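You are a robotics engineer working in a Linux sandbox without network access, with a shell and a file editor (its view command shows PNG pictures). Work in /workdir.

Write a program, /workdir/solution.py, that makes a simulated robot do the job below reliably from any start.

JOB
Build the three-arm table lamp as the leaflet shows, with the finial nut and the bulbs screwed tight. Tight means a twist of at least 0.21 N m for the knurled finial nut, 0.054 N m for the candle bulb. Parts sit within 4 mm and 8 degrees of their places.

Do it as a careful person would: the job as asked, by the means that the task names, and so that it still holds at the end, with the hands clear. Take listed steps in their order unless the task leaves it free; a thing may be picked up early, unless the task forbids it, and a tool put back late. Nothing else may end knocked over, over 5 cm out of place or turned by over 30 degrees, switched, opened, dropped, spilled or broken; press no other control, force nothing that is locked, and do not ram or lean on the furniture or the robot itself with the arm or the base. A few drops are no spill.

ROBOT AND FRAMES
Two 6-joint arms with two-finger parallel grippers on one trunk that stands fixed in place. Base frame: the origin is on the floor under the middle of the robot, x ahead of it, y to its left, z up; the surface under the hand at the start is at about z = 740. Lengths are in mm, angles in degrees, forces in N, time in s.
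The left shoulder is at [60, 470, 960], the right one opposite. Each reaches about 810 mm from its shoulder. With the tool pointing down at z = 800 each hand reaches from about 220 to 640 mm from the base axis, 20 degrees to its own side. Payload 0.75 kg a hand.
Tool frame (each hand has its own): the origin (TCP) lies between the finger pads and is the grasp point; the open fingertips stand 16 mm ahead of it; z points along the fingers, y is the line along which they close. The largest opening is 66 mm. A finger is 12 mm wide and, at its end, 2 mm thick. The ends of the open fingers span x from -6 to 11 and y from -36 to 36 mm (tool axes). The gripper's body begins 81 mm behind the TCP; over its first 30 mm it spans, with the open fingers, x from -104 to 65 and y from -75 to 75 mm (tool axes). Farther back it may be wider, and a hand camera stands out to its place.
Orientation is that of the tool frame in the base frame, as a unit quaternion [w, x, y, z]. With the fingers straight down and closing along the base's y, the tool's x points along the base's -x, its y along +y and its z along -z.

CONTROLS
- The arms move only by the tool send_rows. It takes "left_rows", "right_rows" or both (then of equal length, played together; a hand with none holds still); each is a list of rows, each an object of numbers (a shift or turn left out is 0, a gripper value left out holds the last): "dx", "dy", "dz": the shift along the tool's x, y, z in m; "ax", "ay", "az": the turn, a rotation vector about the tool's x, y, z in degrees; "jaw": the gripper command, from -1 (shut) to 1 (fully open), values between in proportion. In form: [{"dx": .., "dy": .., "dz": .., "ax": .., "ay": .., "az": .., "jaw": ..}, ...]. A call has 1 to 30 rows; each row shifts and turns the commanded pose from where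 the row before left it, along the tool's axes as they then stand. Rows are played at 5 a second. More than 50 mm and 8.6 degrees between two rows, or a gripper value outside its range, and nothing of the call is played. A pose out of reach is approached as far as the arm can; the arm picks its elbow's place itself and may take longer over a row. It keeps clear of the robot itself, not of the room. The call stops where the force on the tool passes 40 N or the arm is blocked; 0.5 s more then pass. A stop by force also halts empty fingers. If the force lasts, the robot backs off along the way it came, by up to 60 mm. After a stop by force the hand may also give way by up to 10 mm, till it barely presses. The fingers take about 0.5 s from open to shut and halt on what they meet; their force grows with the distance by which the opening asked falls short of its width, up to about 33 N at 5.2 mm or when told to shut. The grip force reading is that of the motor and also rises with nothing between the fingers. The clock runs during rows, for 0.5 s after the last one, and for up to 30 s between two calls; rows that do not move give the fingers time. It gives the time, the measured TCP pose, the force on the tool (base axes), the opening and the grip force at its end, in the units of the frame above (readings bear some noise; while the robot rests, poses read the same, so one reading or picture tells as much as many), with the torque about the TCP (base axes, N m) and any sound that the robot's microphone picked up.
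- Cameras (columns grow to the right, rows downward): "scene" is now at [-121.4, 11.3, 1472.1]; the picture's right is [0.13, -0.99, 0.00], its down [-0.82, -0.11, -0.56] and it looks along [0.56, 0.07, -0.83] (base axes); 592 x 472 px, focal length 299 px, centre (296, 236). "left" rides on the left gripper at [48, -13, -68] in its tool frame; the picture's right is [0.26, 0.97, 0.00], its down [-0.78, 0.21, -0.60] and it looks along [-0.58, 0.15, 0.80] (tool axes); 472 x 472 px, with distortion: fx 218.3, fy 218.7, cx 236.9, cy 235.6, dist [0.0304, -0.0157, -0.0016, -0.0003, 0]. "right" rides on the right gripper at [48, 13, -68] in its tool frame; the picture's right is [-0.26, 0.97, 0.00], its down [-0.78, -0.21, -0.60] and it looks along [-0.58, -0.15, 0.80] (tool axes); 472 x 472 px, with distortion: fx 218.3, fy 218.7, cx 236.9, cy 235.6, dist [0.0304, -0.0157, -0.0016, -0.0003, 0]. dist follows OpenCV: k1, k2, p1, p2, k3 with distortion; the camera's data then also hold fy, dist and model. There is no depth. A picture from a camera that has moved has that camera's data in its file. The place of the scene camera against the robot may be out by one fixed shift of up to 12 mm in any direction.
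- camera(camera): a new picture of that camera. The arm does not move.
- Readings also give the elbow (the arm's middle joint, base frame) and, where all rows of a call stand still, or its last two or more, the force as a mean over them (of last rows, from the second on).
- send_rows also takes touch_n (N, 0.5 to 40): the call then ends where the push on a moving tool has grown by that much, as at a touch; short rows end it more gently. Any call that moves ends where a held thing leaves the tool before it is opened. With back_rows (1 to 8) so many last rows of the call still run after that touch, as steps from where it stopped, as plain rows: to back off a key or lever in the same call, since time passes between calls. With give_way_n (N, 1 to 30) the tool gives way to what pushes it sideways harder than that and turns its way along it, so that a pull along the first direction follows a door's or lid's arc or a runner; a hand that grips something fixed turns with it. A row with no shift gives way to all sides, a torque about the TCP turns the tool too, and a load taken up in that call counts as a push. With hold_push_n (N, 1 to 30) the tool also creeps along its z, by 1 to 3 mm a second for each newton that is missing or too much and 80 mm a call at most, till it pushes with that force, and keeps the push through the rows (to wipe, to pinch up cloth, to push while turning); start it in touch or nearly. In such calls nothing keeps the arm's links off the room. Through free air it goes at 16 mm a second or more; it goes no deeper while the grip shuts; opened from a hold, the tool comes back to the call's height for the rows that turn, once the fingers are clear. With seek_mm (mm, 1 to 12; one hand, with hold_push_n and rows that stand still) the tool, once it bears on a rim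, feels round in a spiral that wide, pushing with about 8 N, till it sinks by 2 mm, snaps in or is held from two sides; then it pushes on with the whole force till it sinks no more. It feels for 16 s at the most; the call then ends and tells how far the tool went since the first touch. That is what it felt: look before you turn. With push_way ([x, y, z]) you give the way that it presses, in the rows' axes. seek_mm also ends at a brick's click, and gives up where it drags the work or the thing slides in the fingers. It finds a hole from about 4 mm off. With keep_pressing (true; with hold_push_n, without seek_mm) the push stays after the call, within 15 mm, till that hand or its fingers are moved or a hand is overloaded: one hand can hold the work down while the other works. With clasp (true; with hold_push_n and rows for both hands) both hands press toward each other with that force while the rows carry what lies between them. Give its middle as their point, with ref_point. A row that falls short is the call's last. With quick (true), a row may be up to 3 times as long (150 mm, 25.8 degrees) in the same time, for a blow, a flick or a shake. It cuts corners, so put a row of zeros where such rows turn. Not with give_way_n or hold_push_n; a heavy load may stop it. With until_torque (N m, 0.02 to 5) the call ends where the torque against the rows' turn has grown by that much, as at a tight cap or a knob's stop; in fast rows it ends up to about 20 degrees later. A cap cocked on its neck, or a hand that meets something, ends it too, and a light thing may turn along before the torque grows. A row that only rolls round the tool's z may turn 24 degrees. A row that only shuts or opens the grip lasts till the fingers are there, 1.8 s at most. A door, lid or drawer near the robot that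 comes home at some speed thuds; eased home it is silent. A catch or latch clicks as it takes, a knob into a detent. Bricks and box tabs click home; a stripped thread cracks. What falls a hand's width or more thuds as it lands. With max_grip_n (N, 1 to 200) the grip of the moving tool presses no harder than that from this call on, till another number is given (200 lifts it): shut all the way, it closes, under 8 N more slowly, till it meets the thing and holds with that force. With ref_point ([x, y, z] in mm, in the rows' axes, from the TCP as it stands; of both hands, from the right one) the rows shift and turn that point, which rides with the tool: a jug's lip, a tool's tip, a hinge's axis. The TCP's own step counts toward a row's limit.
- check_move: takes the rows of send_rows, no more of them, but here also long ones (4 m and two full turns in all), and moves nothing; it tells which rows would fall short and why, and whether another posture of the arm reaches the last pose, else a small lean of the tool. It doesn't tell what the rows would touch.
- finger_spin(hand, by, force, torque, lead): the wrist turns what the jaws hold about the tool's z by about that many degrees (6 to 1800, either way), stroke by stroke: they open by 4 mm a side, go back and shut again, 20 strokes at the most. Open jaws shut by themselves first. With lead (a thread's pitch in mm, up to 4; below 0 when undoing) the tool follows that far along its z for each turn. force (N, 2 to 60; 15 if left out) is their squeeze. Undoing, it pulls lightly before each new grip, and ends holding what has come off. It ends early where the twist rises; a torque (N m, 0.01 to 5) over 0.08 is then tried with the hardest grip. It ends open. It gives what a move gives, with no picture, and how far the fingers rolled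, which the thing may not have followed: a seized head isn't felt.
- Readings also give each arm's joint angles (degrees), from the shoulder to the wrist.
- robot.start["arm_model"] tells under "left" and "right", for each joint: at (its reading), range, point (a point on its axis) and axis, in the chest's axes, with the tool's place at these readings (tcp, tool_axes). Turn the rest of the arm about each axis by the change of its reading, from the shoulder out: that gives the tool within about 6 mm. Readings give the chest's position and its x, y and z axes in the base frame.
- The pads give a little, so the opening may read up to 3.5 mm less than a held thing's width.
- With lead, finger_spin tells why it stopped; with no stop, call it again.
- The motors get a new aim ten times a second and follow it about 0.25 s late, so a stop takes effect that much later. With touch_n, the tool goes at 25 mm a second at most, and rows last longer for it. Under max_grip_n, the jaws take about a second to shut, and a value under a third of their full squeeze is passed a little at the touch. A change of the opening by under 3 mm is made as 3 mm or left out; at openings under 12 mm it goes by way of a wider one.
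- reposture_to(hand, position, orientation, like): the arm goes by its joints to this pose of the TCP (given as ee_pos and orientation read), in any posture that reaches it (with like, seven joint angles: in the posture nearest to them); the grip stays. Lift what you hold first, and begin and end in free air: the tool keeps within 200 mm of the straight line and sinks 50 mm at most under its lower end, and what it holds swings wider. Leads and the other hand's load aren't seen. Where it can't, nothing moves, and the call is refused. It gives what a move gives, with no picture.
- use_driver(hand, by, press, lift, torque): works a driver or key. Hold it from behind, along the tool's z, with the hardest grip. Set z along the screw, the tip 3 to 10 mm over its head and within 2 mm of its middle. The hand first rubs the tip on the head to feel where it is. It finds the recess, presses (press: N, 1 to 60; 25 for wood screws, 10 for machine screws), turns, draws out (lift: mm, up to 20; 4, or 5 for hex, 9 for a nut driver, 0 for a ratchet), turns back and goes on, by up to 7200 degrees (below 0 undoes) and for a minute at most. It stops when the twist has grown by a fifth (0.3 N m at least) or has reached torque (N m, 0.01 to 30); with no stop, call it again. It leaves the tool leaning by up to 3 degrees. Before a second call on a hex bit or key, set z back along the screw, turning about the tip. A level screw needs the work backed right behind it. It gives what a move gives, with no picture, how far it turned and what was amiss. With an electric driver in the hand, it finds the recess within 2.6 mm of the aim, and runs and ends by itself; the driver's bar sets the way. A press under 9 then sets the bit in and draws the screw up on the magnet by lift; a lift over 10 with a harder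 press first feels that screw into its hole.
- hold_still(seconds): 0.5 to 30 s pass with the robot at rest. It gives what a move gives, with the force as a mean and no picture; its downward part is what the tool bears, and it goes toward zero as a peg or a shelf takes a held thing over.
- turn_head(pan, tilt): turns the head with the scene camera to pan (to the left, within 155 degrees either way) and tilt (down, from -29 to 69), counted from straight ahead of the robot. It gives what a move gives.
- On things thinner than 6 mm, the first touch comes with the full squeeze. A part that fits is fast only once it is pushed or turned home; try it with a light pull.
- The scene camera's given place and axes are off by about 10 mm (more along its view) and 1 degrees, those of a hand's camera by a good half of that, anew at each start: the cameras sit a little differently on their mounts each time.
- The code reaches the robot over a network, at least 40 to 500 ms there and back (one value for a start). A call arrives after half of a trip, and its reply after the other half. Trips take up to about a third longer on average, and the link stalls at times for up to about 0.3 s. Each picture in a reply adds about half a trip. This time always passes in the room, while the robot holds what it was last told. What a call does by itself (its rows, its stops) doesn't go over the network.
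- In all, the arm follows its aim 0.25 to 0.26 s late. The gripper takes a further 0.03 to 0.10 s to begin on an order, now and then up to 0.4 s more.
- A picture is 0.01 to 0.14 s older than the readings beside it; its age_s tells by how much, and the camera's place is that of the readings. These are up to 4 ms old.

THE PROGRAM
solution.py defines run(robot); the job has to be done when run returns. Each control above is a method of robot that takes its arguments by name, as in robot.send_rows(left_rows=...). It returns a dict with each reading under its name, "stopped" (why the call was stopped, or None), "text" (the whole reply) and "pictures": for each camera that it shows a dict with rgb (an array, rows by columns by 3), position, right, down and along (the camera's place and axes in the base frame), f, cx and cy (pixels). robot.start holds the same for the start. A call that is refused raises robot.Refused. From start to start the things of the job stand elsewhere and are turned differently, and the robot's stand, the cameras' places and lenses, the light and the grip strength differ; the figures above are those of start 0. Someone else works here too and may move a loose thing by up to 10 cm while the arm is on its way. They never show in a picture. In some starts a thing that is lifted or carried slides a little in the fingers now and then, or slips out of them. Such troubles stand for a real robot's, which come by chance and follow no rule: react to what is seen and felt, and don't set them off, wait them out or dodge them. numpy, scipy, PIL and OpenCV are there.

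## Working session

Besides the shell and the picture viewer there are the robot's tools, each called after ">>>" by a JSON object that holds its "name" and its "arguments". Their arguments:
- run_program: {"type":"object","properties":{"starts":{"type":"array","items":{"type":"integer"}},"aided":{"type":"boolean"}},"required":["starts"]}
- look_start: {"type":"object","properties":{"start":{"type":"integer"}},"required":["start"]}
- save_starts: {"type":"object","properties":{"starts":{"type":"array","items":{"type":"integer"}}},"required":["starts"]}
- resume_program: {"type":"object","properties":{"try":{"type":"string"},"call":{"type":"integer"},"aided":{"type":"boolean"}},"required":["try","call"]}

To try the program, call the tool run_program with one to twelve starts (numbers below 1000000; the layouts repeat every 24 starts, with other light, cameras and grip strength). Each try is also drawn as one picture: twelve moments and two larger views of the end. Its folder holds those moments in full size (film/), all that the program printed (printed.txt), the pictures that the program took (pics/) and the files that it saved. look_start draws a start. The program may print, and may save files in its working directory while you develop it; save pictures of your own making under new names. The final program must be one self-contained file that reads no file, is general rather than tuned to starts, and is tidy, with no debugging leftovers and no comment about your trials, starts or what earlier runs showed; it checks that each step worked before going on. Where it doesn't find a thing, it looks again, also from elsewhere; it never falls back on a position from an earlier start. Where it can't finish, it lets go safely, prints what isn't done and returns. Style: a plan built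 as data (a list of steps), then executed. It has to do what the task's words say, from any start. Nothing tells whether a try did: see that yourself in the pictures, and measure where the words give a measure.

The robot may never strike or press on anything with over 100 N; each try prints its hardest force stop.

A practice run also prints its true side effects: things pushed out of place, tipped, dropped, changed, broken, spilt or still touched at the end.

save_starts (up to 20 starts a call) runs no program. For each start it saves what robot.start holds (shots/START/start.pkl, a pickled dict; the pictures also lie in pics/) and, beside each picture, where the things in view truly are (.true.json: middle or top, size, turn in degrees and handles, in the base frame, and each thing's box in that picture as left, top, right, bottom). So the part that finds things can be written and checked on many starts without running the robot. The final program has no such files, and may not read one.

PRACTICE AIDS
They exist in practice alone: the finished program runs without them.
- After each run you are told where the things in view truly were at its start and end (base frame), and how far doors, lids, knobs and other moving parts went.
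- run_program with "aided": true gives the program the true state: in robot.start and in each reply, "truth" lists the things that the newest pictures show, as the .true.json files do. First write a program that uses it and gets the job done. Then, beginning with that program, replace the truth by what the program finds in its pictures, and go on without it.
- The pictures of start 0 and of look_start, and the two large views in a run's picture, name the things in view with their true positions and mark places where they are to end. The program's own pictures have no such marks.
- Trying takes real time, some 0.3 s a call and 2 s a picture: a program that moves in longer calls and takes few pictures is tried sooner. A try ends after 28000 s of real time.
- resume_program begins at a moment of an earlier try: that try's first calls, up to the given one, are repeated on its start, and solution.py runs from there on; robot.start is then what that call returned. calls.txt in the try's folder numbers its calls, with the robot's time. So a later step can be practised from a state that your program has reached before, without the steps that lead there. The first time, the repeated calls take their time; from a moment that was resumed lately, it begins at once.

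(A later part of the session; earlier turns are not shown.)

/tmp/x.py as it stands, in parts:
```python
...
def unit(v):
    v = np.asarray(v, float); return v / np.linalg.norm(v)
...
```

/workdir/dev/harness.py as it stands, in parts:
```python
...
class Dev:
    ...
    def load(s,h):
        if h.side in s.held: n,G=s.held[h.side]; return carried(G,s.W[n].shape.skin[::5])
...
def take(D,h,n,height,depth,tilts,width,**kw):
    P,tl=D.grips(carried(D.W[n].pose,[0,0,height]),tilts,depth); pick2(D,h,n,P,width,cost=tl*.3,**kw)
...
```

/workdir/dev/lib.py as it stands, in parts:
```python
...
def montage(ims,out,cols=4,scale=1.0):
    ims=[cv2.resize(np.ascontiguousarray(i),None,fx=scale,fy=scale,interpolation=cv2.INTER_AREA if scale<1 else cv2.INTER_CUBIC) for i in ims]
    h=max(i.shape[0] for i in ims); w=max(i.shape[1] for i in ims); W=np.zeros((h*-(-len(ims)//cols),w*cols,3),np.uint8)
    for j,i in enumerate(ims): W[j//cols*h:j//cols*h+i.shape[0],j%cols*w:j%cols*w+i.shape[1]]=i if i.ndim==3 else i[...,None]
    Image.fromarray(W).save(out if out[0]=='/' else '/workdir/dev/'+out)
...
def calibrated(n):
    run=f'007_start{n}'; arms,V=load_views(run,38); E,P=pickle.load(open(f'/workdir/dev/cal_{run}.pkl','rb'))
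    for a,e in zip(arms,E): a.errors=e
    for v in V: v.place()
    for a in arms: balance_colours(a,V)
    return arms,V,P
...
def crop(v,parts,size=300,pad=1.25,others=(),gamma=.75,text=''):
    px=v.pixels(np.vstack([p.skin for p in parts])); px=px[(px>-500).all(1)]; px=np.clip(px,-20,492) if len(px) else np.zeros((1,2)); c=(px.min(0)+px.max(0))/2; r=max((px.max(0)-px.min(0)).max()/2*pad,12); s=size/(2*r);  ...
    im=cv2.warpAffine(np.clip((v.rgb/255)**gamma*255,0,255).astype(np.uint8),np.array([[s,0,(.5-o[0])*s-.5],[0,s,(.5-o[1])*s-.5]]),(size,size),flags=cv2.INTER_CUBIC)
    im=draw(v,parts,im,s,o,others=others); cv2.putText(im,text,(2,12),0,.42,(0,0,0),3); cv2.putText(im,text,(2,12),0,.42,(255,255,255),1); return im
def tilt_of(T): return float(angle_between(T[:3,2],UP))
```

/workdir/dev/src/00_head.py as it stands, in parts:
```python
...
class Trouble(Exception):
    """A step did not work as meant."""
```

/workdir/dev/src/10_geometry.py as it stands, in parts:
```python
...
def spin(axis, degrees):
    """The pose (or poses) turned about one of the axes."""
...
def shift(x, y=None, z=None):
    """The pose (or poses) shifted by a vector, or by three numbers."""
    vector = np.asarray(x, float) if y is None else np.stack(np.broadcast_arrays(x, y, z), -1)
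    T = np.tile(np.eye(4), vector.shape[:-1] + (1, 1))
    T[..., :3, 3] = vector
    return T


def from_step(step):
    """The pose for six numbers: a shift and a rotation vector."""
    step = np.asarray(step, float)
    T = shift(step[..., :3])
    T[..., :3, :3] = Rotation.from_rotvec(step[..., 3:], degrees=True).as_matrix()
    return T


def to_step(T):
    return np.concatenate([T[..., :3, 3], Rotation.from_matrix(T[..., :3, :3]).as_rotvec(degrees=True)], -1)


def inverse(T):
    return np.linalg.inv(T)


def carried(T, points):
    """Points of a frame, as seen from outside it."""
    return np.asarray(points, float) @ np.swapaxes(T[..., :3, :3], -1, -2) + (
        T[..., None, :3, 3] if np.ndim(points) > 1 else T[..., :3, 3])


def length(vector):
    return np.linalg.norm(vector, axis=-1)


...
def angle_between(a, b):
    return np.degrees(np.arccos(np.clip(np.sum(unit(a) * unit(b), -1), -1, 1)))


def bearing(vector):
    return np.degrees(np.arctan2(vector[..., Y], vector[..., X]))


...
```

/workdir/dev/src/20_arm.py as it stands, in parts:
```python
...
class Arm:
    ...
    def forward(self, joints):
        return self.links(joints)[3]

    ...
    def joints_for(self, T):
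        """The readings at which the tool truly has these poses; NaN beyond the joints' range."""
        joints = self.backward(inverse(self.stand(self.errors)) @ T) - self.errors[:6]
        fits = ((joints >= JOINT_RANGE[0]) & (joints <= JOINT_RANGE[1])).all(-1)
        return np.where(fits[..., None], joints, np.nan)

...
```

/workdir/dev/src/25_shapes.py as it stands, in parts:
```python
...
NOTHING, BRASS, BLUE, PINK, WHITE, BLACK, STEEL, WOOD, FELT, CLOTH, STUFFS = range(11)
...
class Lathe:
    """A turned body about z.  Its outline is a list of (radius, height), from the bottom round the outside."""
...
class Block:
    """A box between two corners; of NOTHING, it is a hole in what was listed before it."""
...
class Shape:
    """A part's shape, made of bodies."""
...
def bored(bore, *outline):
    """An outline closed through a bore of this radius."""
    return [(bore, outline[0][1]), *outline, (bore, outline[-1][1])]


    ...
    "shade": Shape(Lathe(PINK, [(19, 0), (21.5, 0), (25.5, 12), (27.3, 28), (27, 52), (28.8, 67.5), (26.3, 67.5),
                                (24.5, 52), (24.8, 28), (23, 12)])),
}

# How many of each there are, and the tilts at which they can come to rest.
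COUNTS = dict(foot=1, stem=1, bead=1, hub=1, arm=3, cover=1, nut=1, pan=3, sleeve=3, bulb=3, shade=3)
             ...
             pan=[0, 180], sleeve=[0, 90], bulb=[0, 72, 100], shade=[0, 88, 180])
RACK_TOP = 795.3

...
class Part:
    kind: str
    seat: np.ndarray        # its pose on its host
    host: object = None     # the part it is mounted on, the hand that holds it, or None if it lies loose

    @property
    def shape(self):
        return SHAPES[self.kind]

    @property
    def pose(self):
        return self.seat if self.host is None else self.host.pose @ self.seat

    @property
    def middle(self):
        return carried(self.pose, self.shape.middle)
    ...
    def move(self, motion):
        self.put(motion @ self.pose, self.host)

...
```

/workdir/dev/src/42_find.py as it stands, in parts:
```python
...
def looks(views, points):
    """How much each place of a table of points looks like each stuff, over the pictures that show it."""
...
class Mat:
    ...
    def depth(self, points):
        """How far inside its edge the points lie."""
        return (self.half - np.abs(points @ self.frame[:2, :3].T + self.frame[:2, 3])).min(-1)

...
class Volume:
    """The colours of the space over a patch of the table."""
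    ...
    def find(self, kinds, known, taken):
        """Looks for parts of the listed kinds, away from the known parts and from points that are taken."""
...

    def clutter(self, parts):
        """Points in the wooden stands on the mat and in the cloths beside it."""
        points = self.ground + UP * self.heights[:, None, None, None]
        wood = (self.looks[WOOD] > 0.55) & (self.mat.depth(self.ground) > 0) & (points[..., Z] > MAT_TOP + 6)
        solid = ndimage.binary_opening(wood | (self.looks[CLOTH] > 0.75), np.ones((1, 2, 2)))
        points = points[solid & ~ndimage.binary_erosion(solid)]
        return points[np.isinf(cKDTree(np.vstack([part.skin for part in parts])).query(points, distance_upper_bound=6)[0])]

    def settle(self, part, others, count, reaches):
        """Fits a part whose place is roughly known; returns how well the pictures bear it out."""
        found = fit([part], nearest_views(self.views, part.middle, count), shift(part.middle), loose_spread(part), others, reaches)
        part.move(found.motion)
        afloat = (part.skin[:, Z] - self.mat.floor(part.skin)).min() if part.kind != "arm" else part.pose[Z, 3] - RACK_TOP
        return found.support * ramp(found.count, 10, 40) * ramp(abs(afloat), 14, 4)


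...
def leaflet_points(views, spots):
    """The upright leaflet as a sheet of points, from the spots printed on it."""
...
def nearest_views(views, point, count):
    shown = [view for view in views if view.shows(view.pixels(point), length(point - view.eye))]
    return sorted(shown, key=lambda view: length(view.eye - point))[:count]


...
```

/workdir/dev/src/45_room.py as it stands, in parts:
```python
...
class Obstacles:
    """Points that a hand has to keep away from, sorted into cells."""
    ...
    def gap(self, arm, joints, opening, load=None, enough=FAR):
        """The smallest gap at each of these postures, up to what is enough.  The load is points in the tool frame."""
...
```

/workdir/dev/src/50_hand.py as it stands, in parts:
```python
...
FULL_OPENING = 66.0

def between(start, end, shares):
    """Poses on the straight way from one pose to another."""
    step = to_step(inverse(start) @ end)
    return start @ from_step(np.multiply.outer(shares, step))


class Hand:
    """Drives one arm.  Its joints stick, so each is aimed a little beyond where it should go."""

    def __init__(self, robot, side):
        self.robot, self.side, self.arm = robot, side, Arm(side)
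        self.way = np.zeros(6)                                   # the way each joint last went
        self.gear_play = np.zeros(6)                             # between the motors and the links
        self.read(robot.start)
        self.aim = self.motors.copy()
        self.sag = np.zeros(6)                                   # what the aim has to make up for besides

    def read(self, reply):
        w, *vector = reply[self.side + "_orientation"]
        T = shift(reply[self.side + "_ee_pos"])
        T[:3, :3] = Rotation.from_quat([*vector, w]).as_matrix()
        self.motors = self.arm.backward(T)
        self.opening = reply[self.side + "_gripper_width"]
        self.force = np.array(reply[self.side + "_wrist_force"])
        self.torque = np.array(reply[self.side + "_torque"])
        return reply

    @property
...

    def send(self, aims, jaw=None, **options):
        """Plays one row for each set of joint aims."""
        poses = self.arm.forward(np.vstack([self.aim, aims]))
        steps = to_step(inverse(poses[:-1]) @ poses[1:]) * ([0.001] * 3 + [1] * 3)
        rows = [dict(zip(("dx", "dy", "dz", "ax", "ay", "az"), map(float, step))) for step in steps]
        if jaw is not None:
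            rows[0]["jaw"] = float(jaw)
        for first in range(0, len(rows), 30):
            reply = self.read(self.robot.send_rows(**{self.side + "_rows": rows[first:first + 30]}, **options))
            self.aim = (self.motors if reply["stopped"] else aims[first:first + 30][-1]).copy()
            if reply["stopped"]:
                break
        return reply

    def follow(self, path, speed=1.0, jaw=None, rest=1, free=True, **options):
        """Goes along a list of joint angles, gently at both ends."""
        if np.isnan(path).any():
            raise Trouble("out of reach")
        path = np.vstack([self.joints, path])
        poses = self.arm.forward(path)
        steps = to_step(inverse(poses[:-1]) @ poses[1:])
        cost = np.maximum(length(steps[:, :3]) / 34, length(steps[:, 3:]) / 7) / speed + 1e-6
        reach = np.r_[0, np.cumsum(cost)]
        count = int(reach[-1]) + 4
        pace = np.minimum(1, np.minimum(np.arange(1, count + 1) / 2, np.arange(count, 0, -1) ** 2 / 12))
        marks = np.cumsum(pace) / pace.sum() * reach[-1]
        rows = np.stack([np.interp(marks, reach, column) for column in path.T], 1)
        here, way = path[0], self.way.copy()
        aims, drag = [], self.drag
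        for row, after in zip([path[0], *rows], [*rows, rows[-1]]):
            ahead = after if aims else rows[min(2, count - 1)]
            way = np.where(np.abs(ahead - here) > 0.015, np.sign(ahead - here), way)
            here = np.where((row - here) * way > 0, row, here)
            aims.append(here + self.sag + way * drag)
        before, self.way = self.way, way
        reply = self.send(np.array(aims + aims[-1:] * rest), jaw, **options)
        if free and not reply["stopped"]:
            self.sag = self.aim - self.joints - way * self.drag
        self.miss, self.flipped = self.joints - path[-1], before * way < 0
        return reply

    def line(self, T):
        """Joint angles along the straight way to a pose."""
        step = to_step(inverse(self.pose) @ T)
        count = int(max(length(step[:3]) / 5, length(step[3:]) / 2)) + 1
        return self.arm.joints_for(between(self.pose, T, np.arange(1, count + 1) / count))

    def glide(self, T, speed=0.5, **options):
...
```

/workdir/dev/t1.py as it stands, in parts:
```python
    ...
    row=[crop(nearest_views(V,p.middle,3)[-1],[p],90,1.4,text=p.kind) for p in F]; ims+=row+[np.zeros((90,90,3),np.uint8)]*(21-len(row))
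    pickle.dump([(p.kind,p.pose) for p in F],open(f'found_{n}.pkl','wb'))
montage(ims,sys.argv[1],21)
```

View /workdir/dev/a.png

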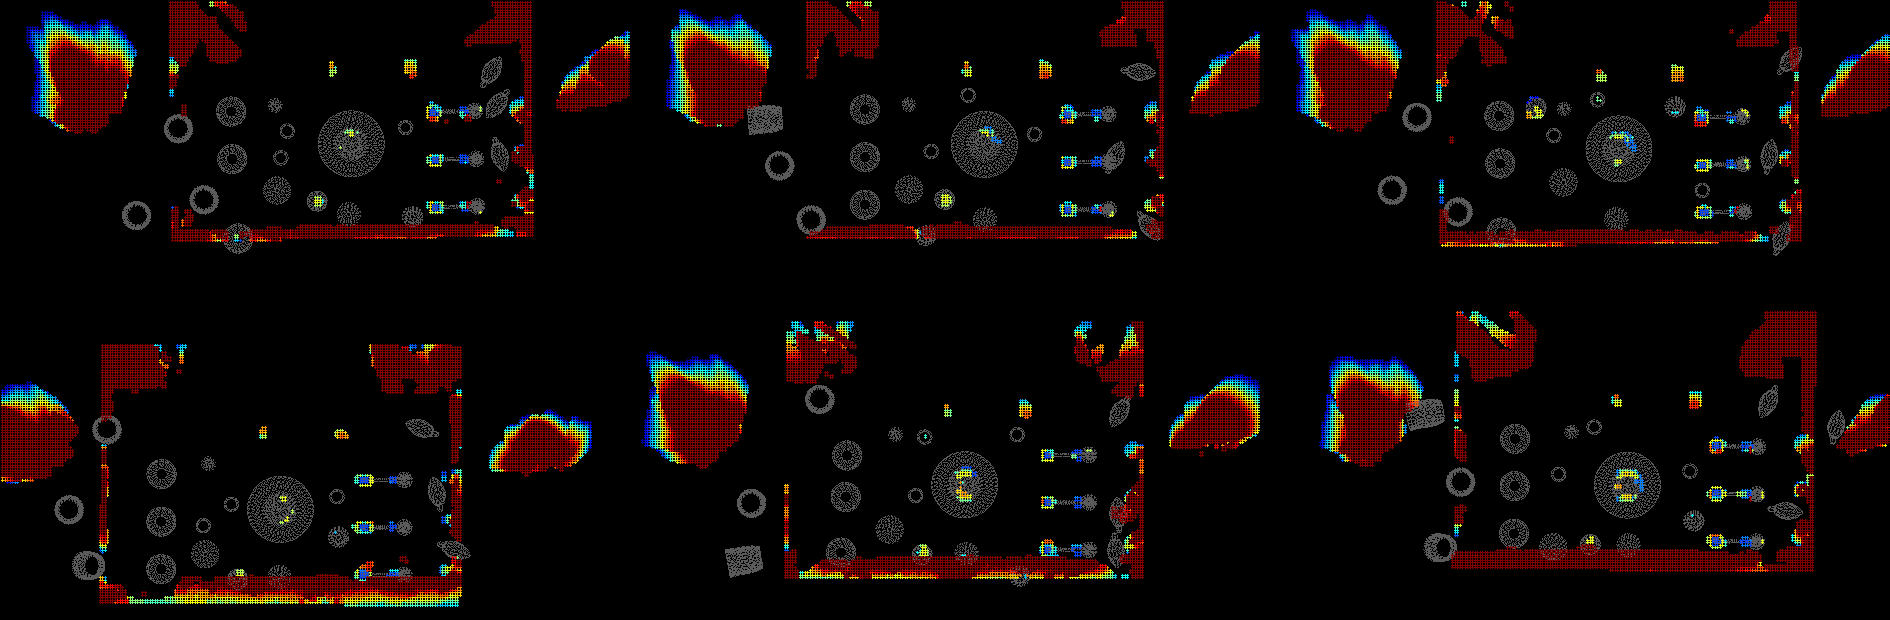

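View /workdir/dev/b.png

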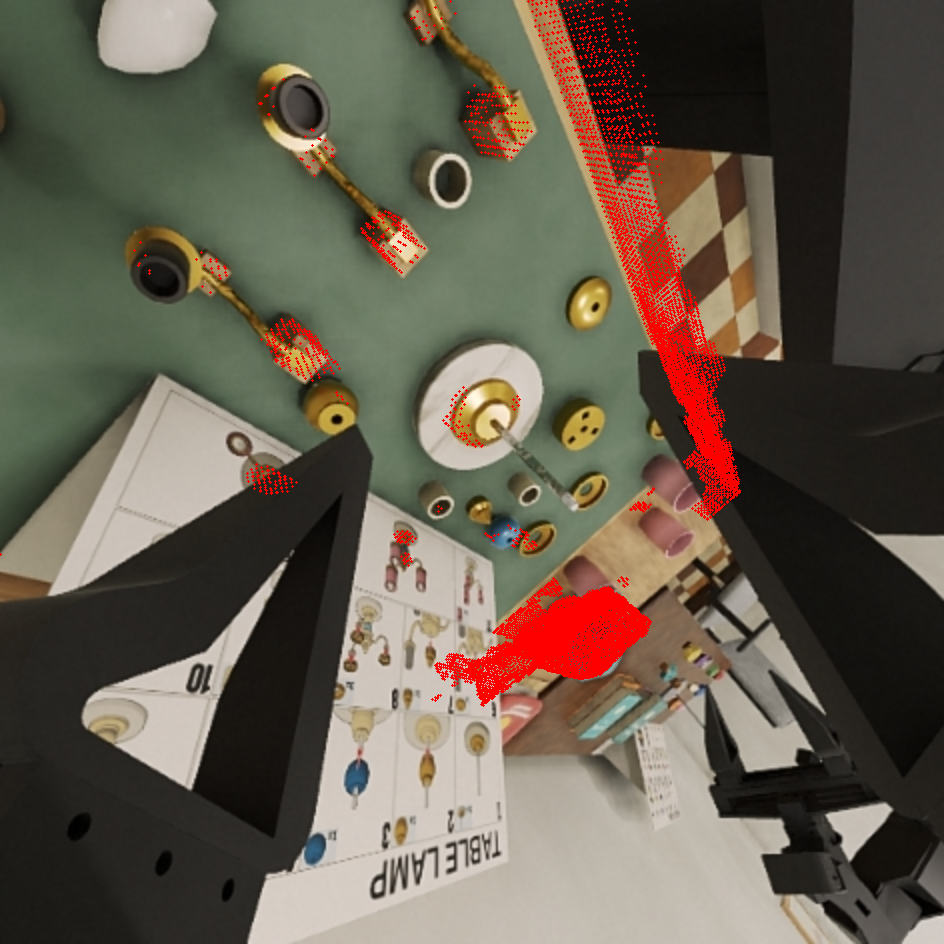

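```bash
cd /workdir/dev; cat > t3.py <<'E'
from lib import *
SHAPES['rack']=Shape(Block(WOOD,(-11,-11,-47),(11,11,0)),Block(WOOD,(50,-10,-47),(64,10,-26)))
SHAPES['ring']=Shape(Lathe(WOOD,bored(7.5,(16,0),(16,14))))
COUNTS['ring']=3; FINDING[1]['ring']=[0]
ims=[]
for n in (6,3,21):
    arms,V,P=calibrated(n); mat=Mat(V); vol=Volume(V,mat,*WORK_SPACE); F=[Part(*x) for x in pickle.load(open(f'found_{n}.pkl','rb'))]
    R=vol.find(['ring']*3,F,leaflet_points(V,P)); print([(r.pose[:3,3],round(r.support,2)) for r in R])
    A=[p for p in F if p.kind=='arm'][0]; K=Part('rack',A.pose)
    vs=sorted(nearest_views(V,K.middle,12),key=lambda v:unit(v.eye-K.middle)[2])[:4]
    ims+=[crop(v,[K],300,1.3,others=[A]) for v in vs]
    if R: ims+=[crop(v,[R[0]],300,1.5) for v in sorted(nearest_views(V,R[0].middle,8),key=lambda v:unit(v.eye-R[0].middle)[2])[:2]]
montage(ims,'a.png',6)
E
python t3.py
```

```text
[(array([ 588.53, -391.61,  755.93]), np.float64(0.37)), (array([ 578.08, -224.44,  752.72]), np.float64(0.3))]
[(array([ 507.21, -375.86,  756.16]), np.float64(0.4)), (array([ 602.38, -377.1 ,  756.69]), np.float64(0.32))]
[]
```

View /workdir/dev/a.png

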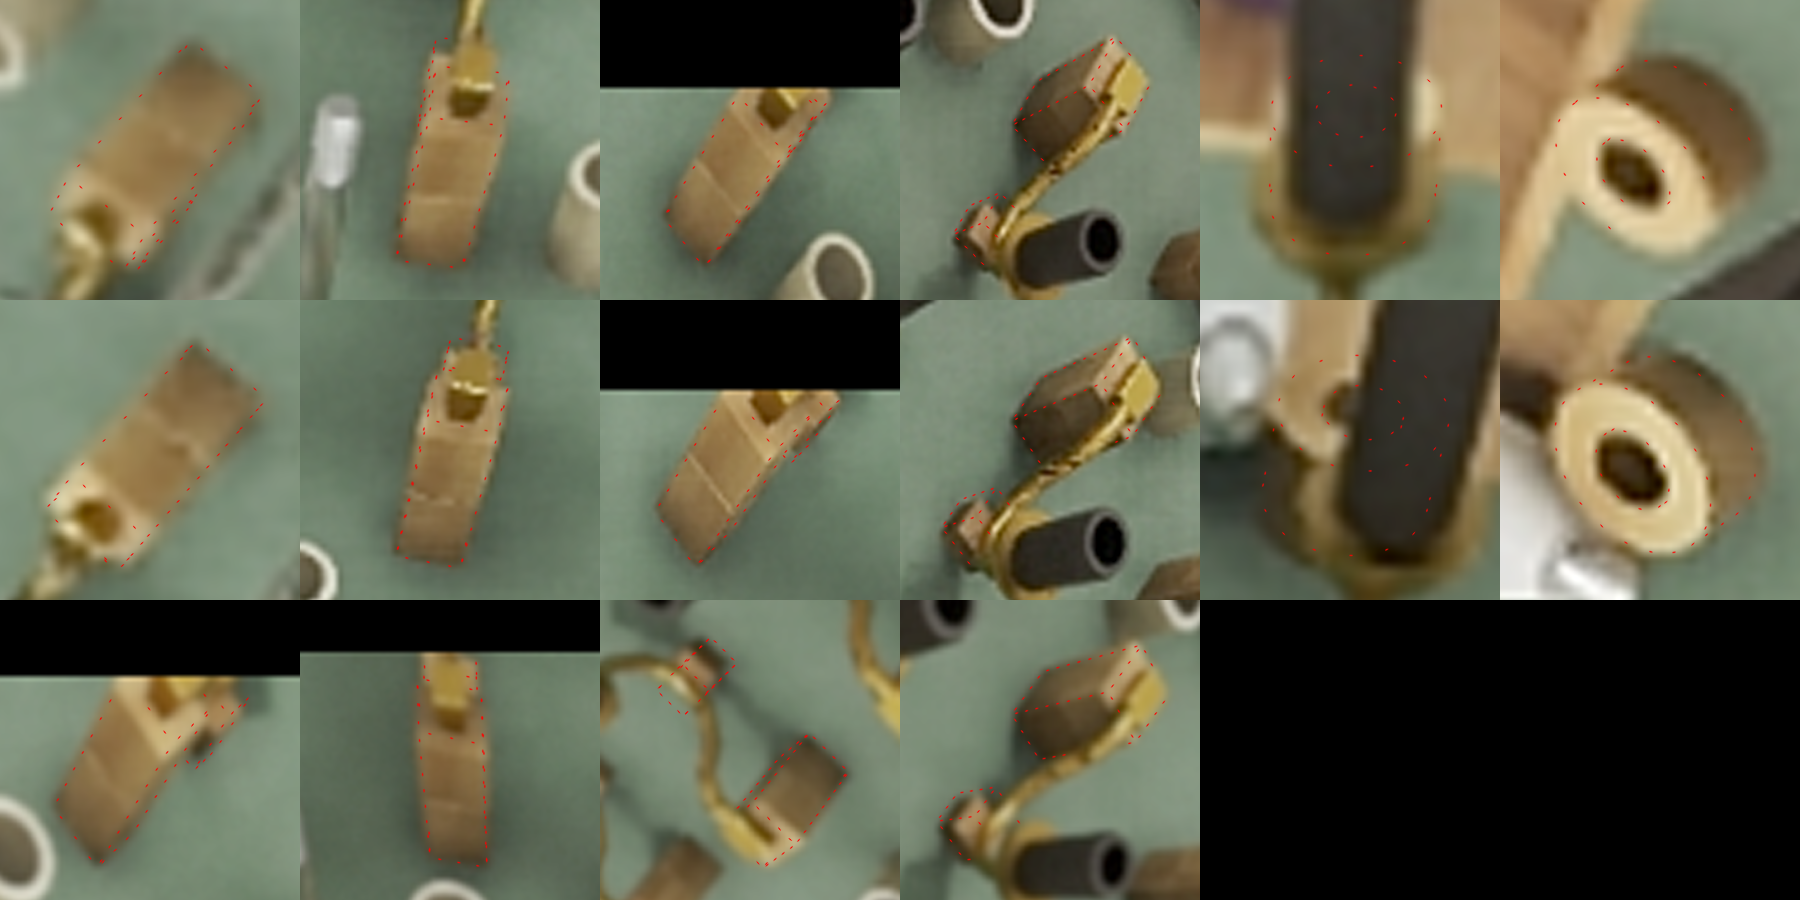

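```bash
cd /workdir/dev; cat > t3.py <<'E'
from lib import *
cases=[]
for n in (6,3,21,9,14):
    arms,V,P=calibrated(n); F=[Part(*x) for x in pickle.load(open(f'found_{n}.pkl','rb'))]
    for A in [p for p in F if p.kind=='arm']: cases.append((A,V,F))
for r,b,h in [(15.5,6.2,14),(15.5,6.2,16),(15.5,6.2,12),(16.2,6.2,14),(14.8,6.2,14),(15.5,7,14)]:
    SHAPES['ring']=Shape(Lathe(WOOD,bored(b,(r,0),(r,h)))); o=[]
    for A,V,F in cases:
        R=Part('ring',shift(*carried(A.pose,[171,10,0])[:2],A.pose[2,3]-47.2)); f=fit([R],nearest_views(V,R.middle,7),R.pose,[5,5,.5,0,0,0],F,(6,3,1.5)); R.move(f.motion); o.append([f.support,*carried(inverse(A.pose),R.pose[:3,3])[:2],bearing(A.pose[:3,0]),tilt_of(A.pose)])
    print(r,b,h,np.mean(o,0),np.std(o,0))
print(np.array(o))
E
python t3.py
```

```text
15.5 6.2 14 [  0.39 170.22  10.32 -89.74   1.14] [0.05 0.3  0.35 0.67 0.22]
15.5 6.2 16 [  0.46 170.19  10.1  -89.74   1.14] [0.06 0.28 0.39 0.67 0.22]
15.5 6.2 12 [  0.34 170.1   10.54 -89.74   1.14] [0.06 0.3  0.55 0.67 0.22]
16.2 6.2 14 [  0.44 170.35  10.42 -89.74   1.14] [0.06 0.29 0.42 0.67 0.22]
14.8 6.2 14 [  0.32 170.31  10.16 -89.74   1.14] [0.05 0.47 0.39 0.67 0.22]
15.5 7 14 [  0.39 170.2   10.33 -89.74   1.14] [0.06 0.32 0.37 0.67 0.22]
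[[  0.46 170.41   9.82 -88.7    1.21]
 [  0.43 170.49  10.09 -88.94   1.16]
 [  0.46 170.1   10.61 -88.91   1.07]
 [  0.52 170.15   9.9  -90.6    1.17]
 [  0.41 170.34  10.1  -90.85   0.76]
 [  0.44 170.09  10.22 -90.48   1.29]
 [  0.41 170.37  10.6  -89.46   1.17]
 [  0.38 170.72  10.2  -88.82   1.4 ]
 [  0.39 170.4   10.22 -89.54   1.34]
 [  0.33 170.49   9.83 -90.03   1.35]
 [  0.32 170.14  10.53 -90.19   1.03]
 [  0.31 169.4   10.36 -90.4    0.57]
 [  0.33 169.99  11.22 -89.69   1.27]
 [  0.33 169.72  10.72 -89.88   0.98]
 [  0.35 170.11  10.58 -89.64   1.34]]
```

```bash
cd /workdir/dev; python - <<'E'
s=open('src/25_shapes.py').read()
s=s.replace('''                                (24.5, 52), (24.8, 28), (23, 12)])),
''','''                                (24.5, 52), (24.8, 28), (23, 12)])),
    "rack": Shape(Block(WOOD, (-11, -11, 0), (11, 11, 45)), Block(WOOD, (53, -9, 0), (69, 9, 14)),
                  Lathe(WOOD, bored(6.2, (16, 0), (16, 16)), (170.3, 10.2, 0))),
''').replace("RACK_TOP = 795.3","RACK_TOP = 796.0")
s=s.replace('''    host: object = None     # the part it is mounted on, the hand that holds it, or None if it lies loose
''','''    host: object = None     # the part it is mounted on, the hand that holds it, or None if it lies loose
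    support: float = 0.0    # how well the pictures bore it out when it was found
    lost: bool = False
    tight: bool = False
''')
open('src/25_shapes.py','w').write(s)

s=open('src/42_find.py').read()
a=s.index("    def clutter(self"); b=s.index("    def settle(self")
s=s[:a]+'''    def cloths(self, parts):
        """Points on the low heaps of cloth beside the mat."""
        heaps = ndimage.binary_opening((self.looks[CLOTH, 2] > 0.7) & (self.mat.depth(self.ground) < 0), iterations=2)
        points = (self.ground + UP * np.minimum(ndimage.distance_transform_edt(heaps) * 4, 45)[..., None])[heaps]
        return points[cKDTree(np.vstack([part.skin for part in parts])).query(points)[0] > 15]

'''+s[b:]
open('src/42_find.py','w').write(s)

s=open('src/45_room.py').read()
s=s.rstrip('\n')+'''


class Room:
    """What stands on the table."""

    def __init__(self, mat, parts, fixed):
        self.mat, self.parts, self.fixed = mat, parts, fixed

    def floor(self, points):
        """The height below which a hand may not go: the table, the mat, the robot's platform and its trunk."""
        robot = np.where(points[..., X] < 170, 860, 0) + 900 * ((points[..., X] < 185) & (np.abs(points[..., Y]) < 260))
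        return np.maximum(self.mat.floor(points), robot + 700 * (robot == 900))

    def family(self, part):
        """A part with all that is mounted on it."""
        return [part] + [kin for other in self.parts if other.host is part for kin in self.family(other)]

    def of_kind(self, kind):
        return [part for part in self.parts if part.kind == kind]

    def besides(self, parts):
        return [part for part in self.parts if part not in parts and not part.lost]

    def points(self, without=()):
        return np.vstack([self.fixed] + [part.skin for part in self.besides(without)])

    def obstacles(self, without=()):
        return Obstacles(self.points(without), self.floor)
'''
s=s.replace('''        robot = np.where(points[..., X] < 170, 860, 0) + 900 * ((points[..., X] < 185) & (np.abs(points[..., Y]) < 260))
        return np.maximum(self.mat.floor(points), robot + 700 * (robot == 900))
''','''        trunk = (points[..., X] < 185) & (np.abs(points[..., Y]) < 260)
        return np.select([trunk, points[..., X] < 170], [1600, 860], self.mat.floor(points))
''')
open('src/45_room.py','w').write(s)

s=open('src/50_hand.py').read()
s=s.replace('''        self.sag = np.zeros(6)                                   # what the aim has to make up for besides
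''','''        self.sag = np.zeros(6)                                   # what the aim has to make up for besides
        self.load = None
''')
s=s.replace('''        self.force = np.array(reply[self.side + "_wrist_force"])
''','')
s=s.replace('''        self.torque = np.array(reply[self.side + "_torque"])
        return reply
''','''        self.twist = np.array(reply[self.side + "_torque"]) @ T[:3, Z]
''')
a=s.index("        for first in range(0, len(rows), 30):"); 
s=s[:a]+'''        for first in range(0, len(rows), 30):
            reply = self.robot.send_rows(**{self.side + "_rows": rows[first:first + 30]}, **options)
            self.read(reply)
            if reply["stopped"]:
                self.aim = self.motors.copy()
                raise Trouble(f"the {self.side} hand was stopped: {reply['stopped']}")
            self.aim = aims[first:first + 30][-1].copy()

    def follow(self, path, speed=1.0, free=True, opening=None):
        """Goes along a list of joint angles, gently at both ends.  What it misses in free air, it learns from."""
        if np.isnan(path).any():
            raise Trouble(f"the {self.side} hand can't reach there")
        path = np.vstack([self.joints, path])
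        poses = self.arm.forward(path)
        steps = to_step(inverse(poses[:-1]) @ poses[1:])
        cost = np.maximum(length(steps[:, :3]) / 34, length(steps[:, 3:]) / 7) / speed + 1e-6
        reach = np.r_[0, np.cumsum(cost)]
        count = int(reach[-1]) + 4
        pace = np.minimum(1, np.minimum(np.arange(1, count + 1) / 2, np.arange(count, 0, -1) ** 2 / 12))
        marks = np.cumsum(pace) / pace.sum() * reach[-1]
        rows = np.stack([np.interp(marks, reach, column) for column in path.T], 1)
        here, aims, drag = path[0], [], self.drag
        for row, ahead in zip([path[0], *rows], [rows[2], *rows[1:], rows[-1]]):
            self.way = np.where(np.abs(ahead - here) > 0.015, np.sign(ahead - here), self.way)
            here = np.where((row - here) * self.way > 0, row, here)
            aims.append(here + self.sag + self.way * drag)
        self.send(np.array(aims + aims[-1:]), opening)
        if free:
            self.sag = np.clip(self.aim - self.joints - self.way * self.drag, -2.5, 2.5)

    def trace(self, poses, speed=0.4, free=True, opening=None):
        self.follow(self.arm.joints_for(poses), speed, free, opening)

    def glide(self, T, speed=0.4, free=True, opening=None):
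        """Goes straight to a pose."""
        step = to_step(inverse(self.pose) @ T)
        count = int(max(length(step[:3]) / 5, length(step[3:]) / 2)) + 1
        self.trace(self.pose @ from_step(np.outer(np.arange(1, count + 1) / count, step)), speed, free, opening)

    def swing(self, corners, opening=None):
        """Goes by the joints through a list of postures."""
        legs = [np.linspace(a, b, 20)[1:] for a, b in zip([self.joints, *corners], corners)]
        self.follow(np.vstack(legs), opening=opening)

    def open(self, opening):
        self.send(np.tile(self.aim, (3, 1)), opening)

    def shut(self, force):
        self.send(np.tile(self.aim, (3, 1)), 0, max_grip_n=force)
'''
s=s.replace("def send(self, aims, jaw=None, **options):","def send(self, aims, opening=None, **options):").replace('''        if jaw is not None:
            rows[0]["jaw"] = float(jaw)''','''        if opening is not None:
            rows[0]["jaw"] = float(min(opening / FULL_OPENING * 2 - 1, 1))''')
a=s.index("def between("); b=s.index("class Hand:")
s=s[:a]+s[b:]
open('src/50_hand.py','w').write(s)
E
cat > src/55_grasp.py <<'E'


# ------------------------------------------------------------------ choosing grasps

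@dataclass
class Grip:
    """The fingers take a part at this height on its axis, with their tips so far beyond."""
    height: float
    depth: float
    width: float
    force: float = 200.0


GRIPS = dict(foot=Grip(117, 5, 7.4), stem=Grip(18, 10, 40), bead=Grip(15, 9, 39.5), hub=Grip(16, 8, 54.8),
             arm=Grip(0, 0, 11), cover=Grip(5, 3.3, 47), nut=Grip(5.5, 3.3, 28), pan=Grip(7, 3.8, 58.4),
             sleeve=Grip(20, 6, 29, 22), bulb=Grip(35, 5.5, 33.5, 16), shade=Grip(46, 8, 54.6, 22))
FINGERTIP = np.array([3.3, 0, 16.3])
SPINS = np.arange(0, 360, 10)


def grasps_of(kind, leans=np.arange(-105, 106, 7.5)):
    """The tool's poses in a part's frame: a row for each lean of the hand, a column for each turn about the part."""
    grip = GRIPS[kind]
    if kind == "arm":
        leans, flips = np.repeat([0, 10, 20, 30], 2), np.tile([0, 180], 4)
        grasps = shift(1.5, 0, 0.3 + 0.085 * leans) @ spin(Y, leans) @ spin(Z, flips) @ spin(X, 180) @ shift(-FINGERTIP)
        return grasps[:, None]
    lowest = 1.6 + grip.depth * np.cos(np.radians(leans)) + 5 * np.abs(np.sin(np.radians(leans)))
    leans, heights = leans[lowest < grip.height + 3], np.maximum(grip.height, lowest)[lowest < grip.height + 3]
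    grasps = shift(0, 0, heights) @ spin(Y, leans) @ spin(X, 180) @ shift(UP * grip.depth - FINGERTIP)
    return spin(Z, SPINS) @ grasps[:, None]


@dataclass
class Goal:
    """Where a part is to go."""
    host: Part
    seat: np.ndarray
    entry: float = 0.0      # how far above its seat it meets the host
    period: float = 10.0    # it may be turned about its axis by any multiple of this
    turn: float = 0.0       # how far it is turned about the lamp's rod before it is let go

    @property
    def pose(self):
        return self.seat if self.host is None else self.host.pose @ self.seat

    def turned(self, degrees):
        rod = shift(self.host.pose[:3, 3])
        return rod @ spin(Z, degrees) @ inverse(rod)


def raised(T, height):
    return shift(0, 0, height) @ T


def backed(T, distance):
    return T @ shift(0, 0, -np.asarray(distance, float))


def taking(T, lift=45):
    """The poses by which a hand takes a part at T, and how much closer than usual it may come to things in each."""
    return [(backed(T, 65), 0), (backed(T, 30), 0), (raised(T, 5), 0), (T, 5), (raised(T, lift / 2), 0), (raised(T, lift), 0)]


def giving(T, goal):
    """The same for putting it down."""
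    poses = [(raised(T, height), 0) for height in (goal.entry + 32, goal.entry + 6, goal.entry / 2 + 5, 5)] + [(T, 5)]
    poses += [(goal.turned(turn) @ T, 5) for turn in np.linspace(0, goal.turn, int(abs(goal.turn) / 25) + 2)[1:] if turn]
    return poses + [(backed(poses[-1][0], distance), 0) for distance in (20, 50)]


def strain(joints):
    """How awkward postures are: a stretched elbow, a straight wrist, a joint near its end."""
    near_end = np.maximum(0, 12 - np.minimum(joints - JOINT_RANGE[0], JOINT_RANGE[1] - joints))
    return np.nan_to_num(near_end @ [0.5, 0.5, 1.2, 0.5, 1.2, 0.4], nan=np.inf)


class Ways:
    """What it costs each hand to go through a row of poses, for a table of grasps."""

    def __init__(self, hands, stops, width, obstacles, lean_cost):
        poses, self.slack = np.stack([pose for pose, _ in stops], -3), np.array([slack for _, slack in stops])
        self.width, self.obstacles, self.known = width, obstacles, {}
        self.joints = {hand: hand.arm.joints_for(poses) for hand in hands}
        self.least = {}
        for hand, joints in self.joints.items():
            jumps = np.abs(np.diff(joints, axis=-2)).max((-1, -2)) > 50
            self.least[hand] = np.where(jumps, np.inf, strain(joints).max(-1) + lean_cost * angle_between(
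                poses[..., 0, :3, Z], -UP))

    def costs(self, hand, row):
        """The cost of each grasp in a row of the table, and the opening that suits it."""
        if (hand, row) not in self.known:
            costs, openings = np.full(self.least[hand].shape[1], np.inf), np.zeros(self.least[hand].shape[1])
            worth_trying = np.isfinite(self.least[hand][row])
            for room, extra in ((8, 0), (4, 7)):
                if worth_trying.any():
                    joints, opening = self.joints[hand][row, worth_trying], min(self.width + 2 * room, FULL_OPENING)
                    gaps = self.obstacles.gap(hand.arm, joints.reshape(-1, 6), opening, enough=10)
                    gaps = (gaps.reshape(joints.shape[:2]) + self.slack).min(1)
                    tight = np.where(gaps > -1, 0.6 * np.maximum(0, 9 - gaps) ** 2, np.inf)
                    tried = self.least[hand][row, worth_trying] + tight + extra
                    openings[np.flatnonzero(worth_trying)[tried < costs[worth_trying]]] = opening
                    costs[worth_trying] = np.minimum(costs[worth_trying], tried)
                    worth_trying[worth_trying] = (tight > 7) & (opening - 8 > self.width)
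            self.known[hand, row] = costs, openings
        return self.known[hand, row]


@dataclass
class Transfer:
    """How a hand takes a part and puts it down."""
    cost: float = np.inf
    hand: Hand = None
    grasp: np.ndarray = None
    spin: float = 0.0       # the part's turn about its axis at the goal
    openings: tuple = ()


def best_transfer(grasps, take, give, period, ceiling=np.inf):
    """The cheapest grasp that serves at both ends.  Without a way to take the part, it is in the hand already."""
    spins = SPINS[:grasps.shape[1]]
    mismatch = np.where((spins - spins[:, None]) % period == 0, 0, np.inf)
    rows = [(least.min() + (take.least[hand][row].min() if take else 0), hand, row)
            for hand in give.least for row, least in enumerate(give.least[hand])]
    best = Transfer(ceiling)
    for least, hand, row in sorted(rows, key=lambda entry: entry[0]):
        if least >= best.cost:
            break
        first, first_opening = take.costs(hand, row) if take else (np.where(spins == 0, 0, np.inf), 0 * spins)
        if first.min() < best.cost:
            last, last_opening = give.costs(hand, row)
            total = first[:, None] + last + mismatch
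            a, b = np.unravel_index(total.argmin(), total.shape)
            if total[a, b] < best.cost:
                best = Transfer(total[a, b], hand, grasps[row, a], spins[b] - spins[a], (first_opening[a], last_opening[b]))
    return best if best.hand else Transfer()
E
```

```text
(no output)
```

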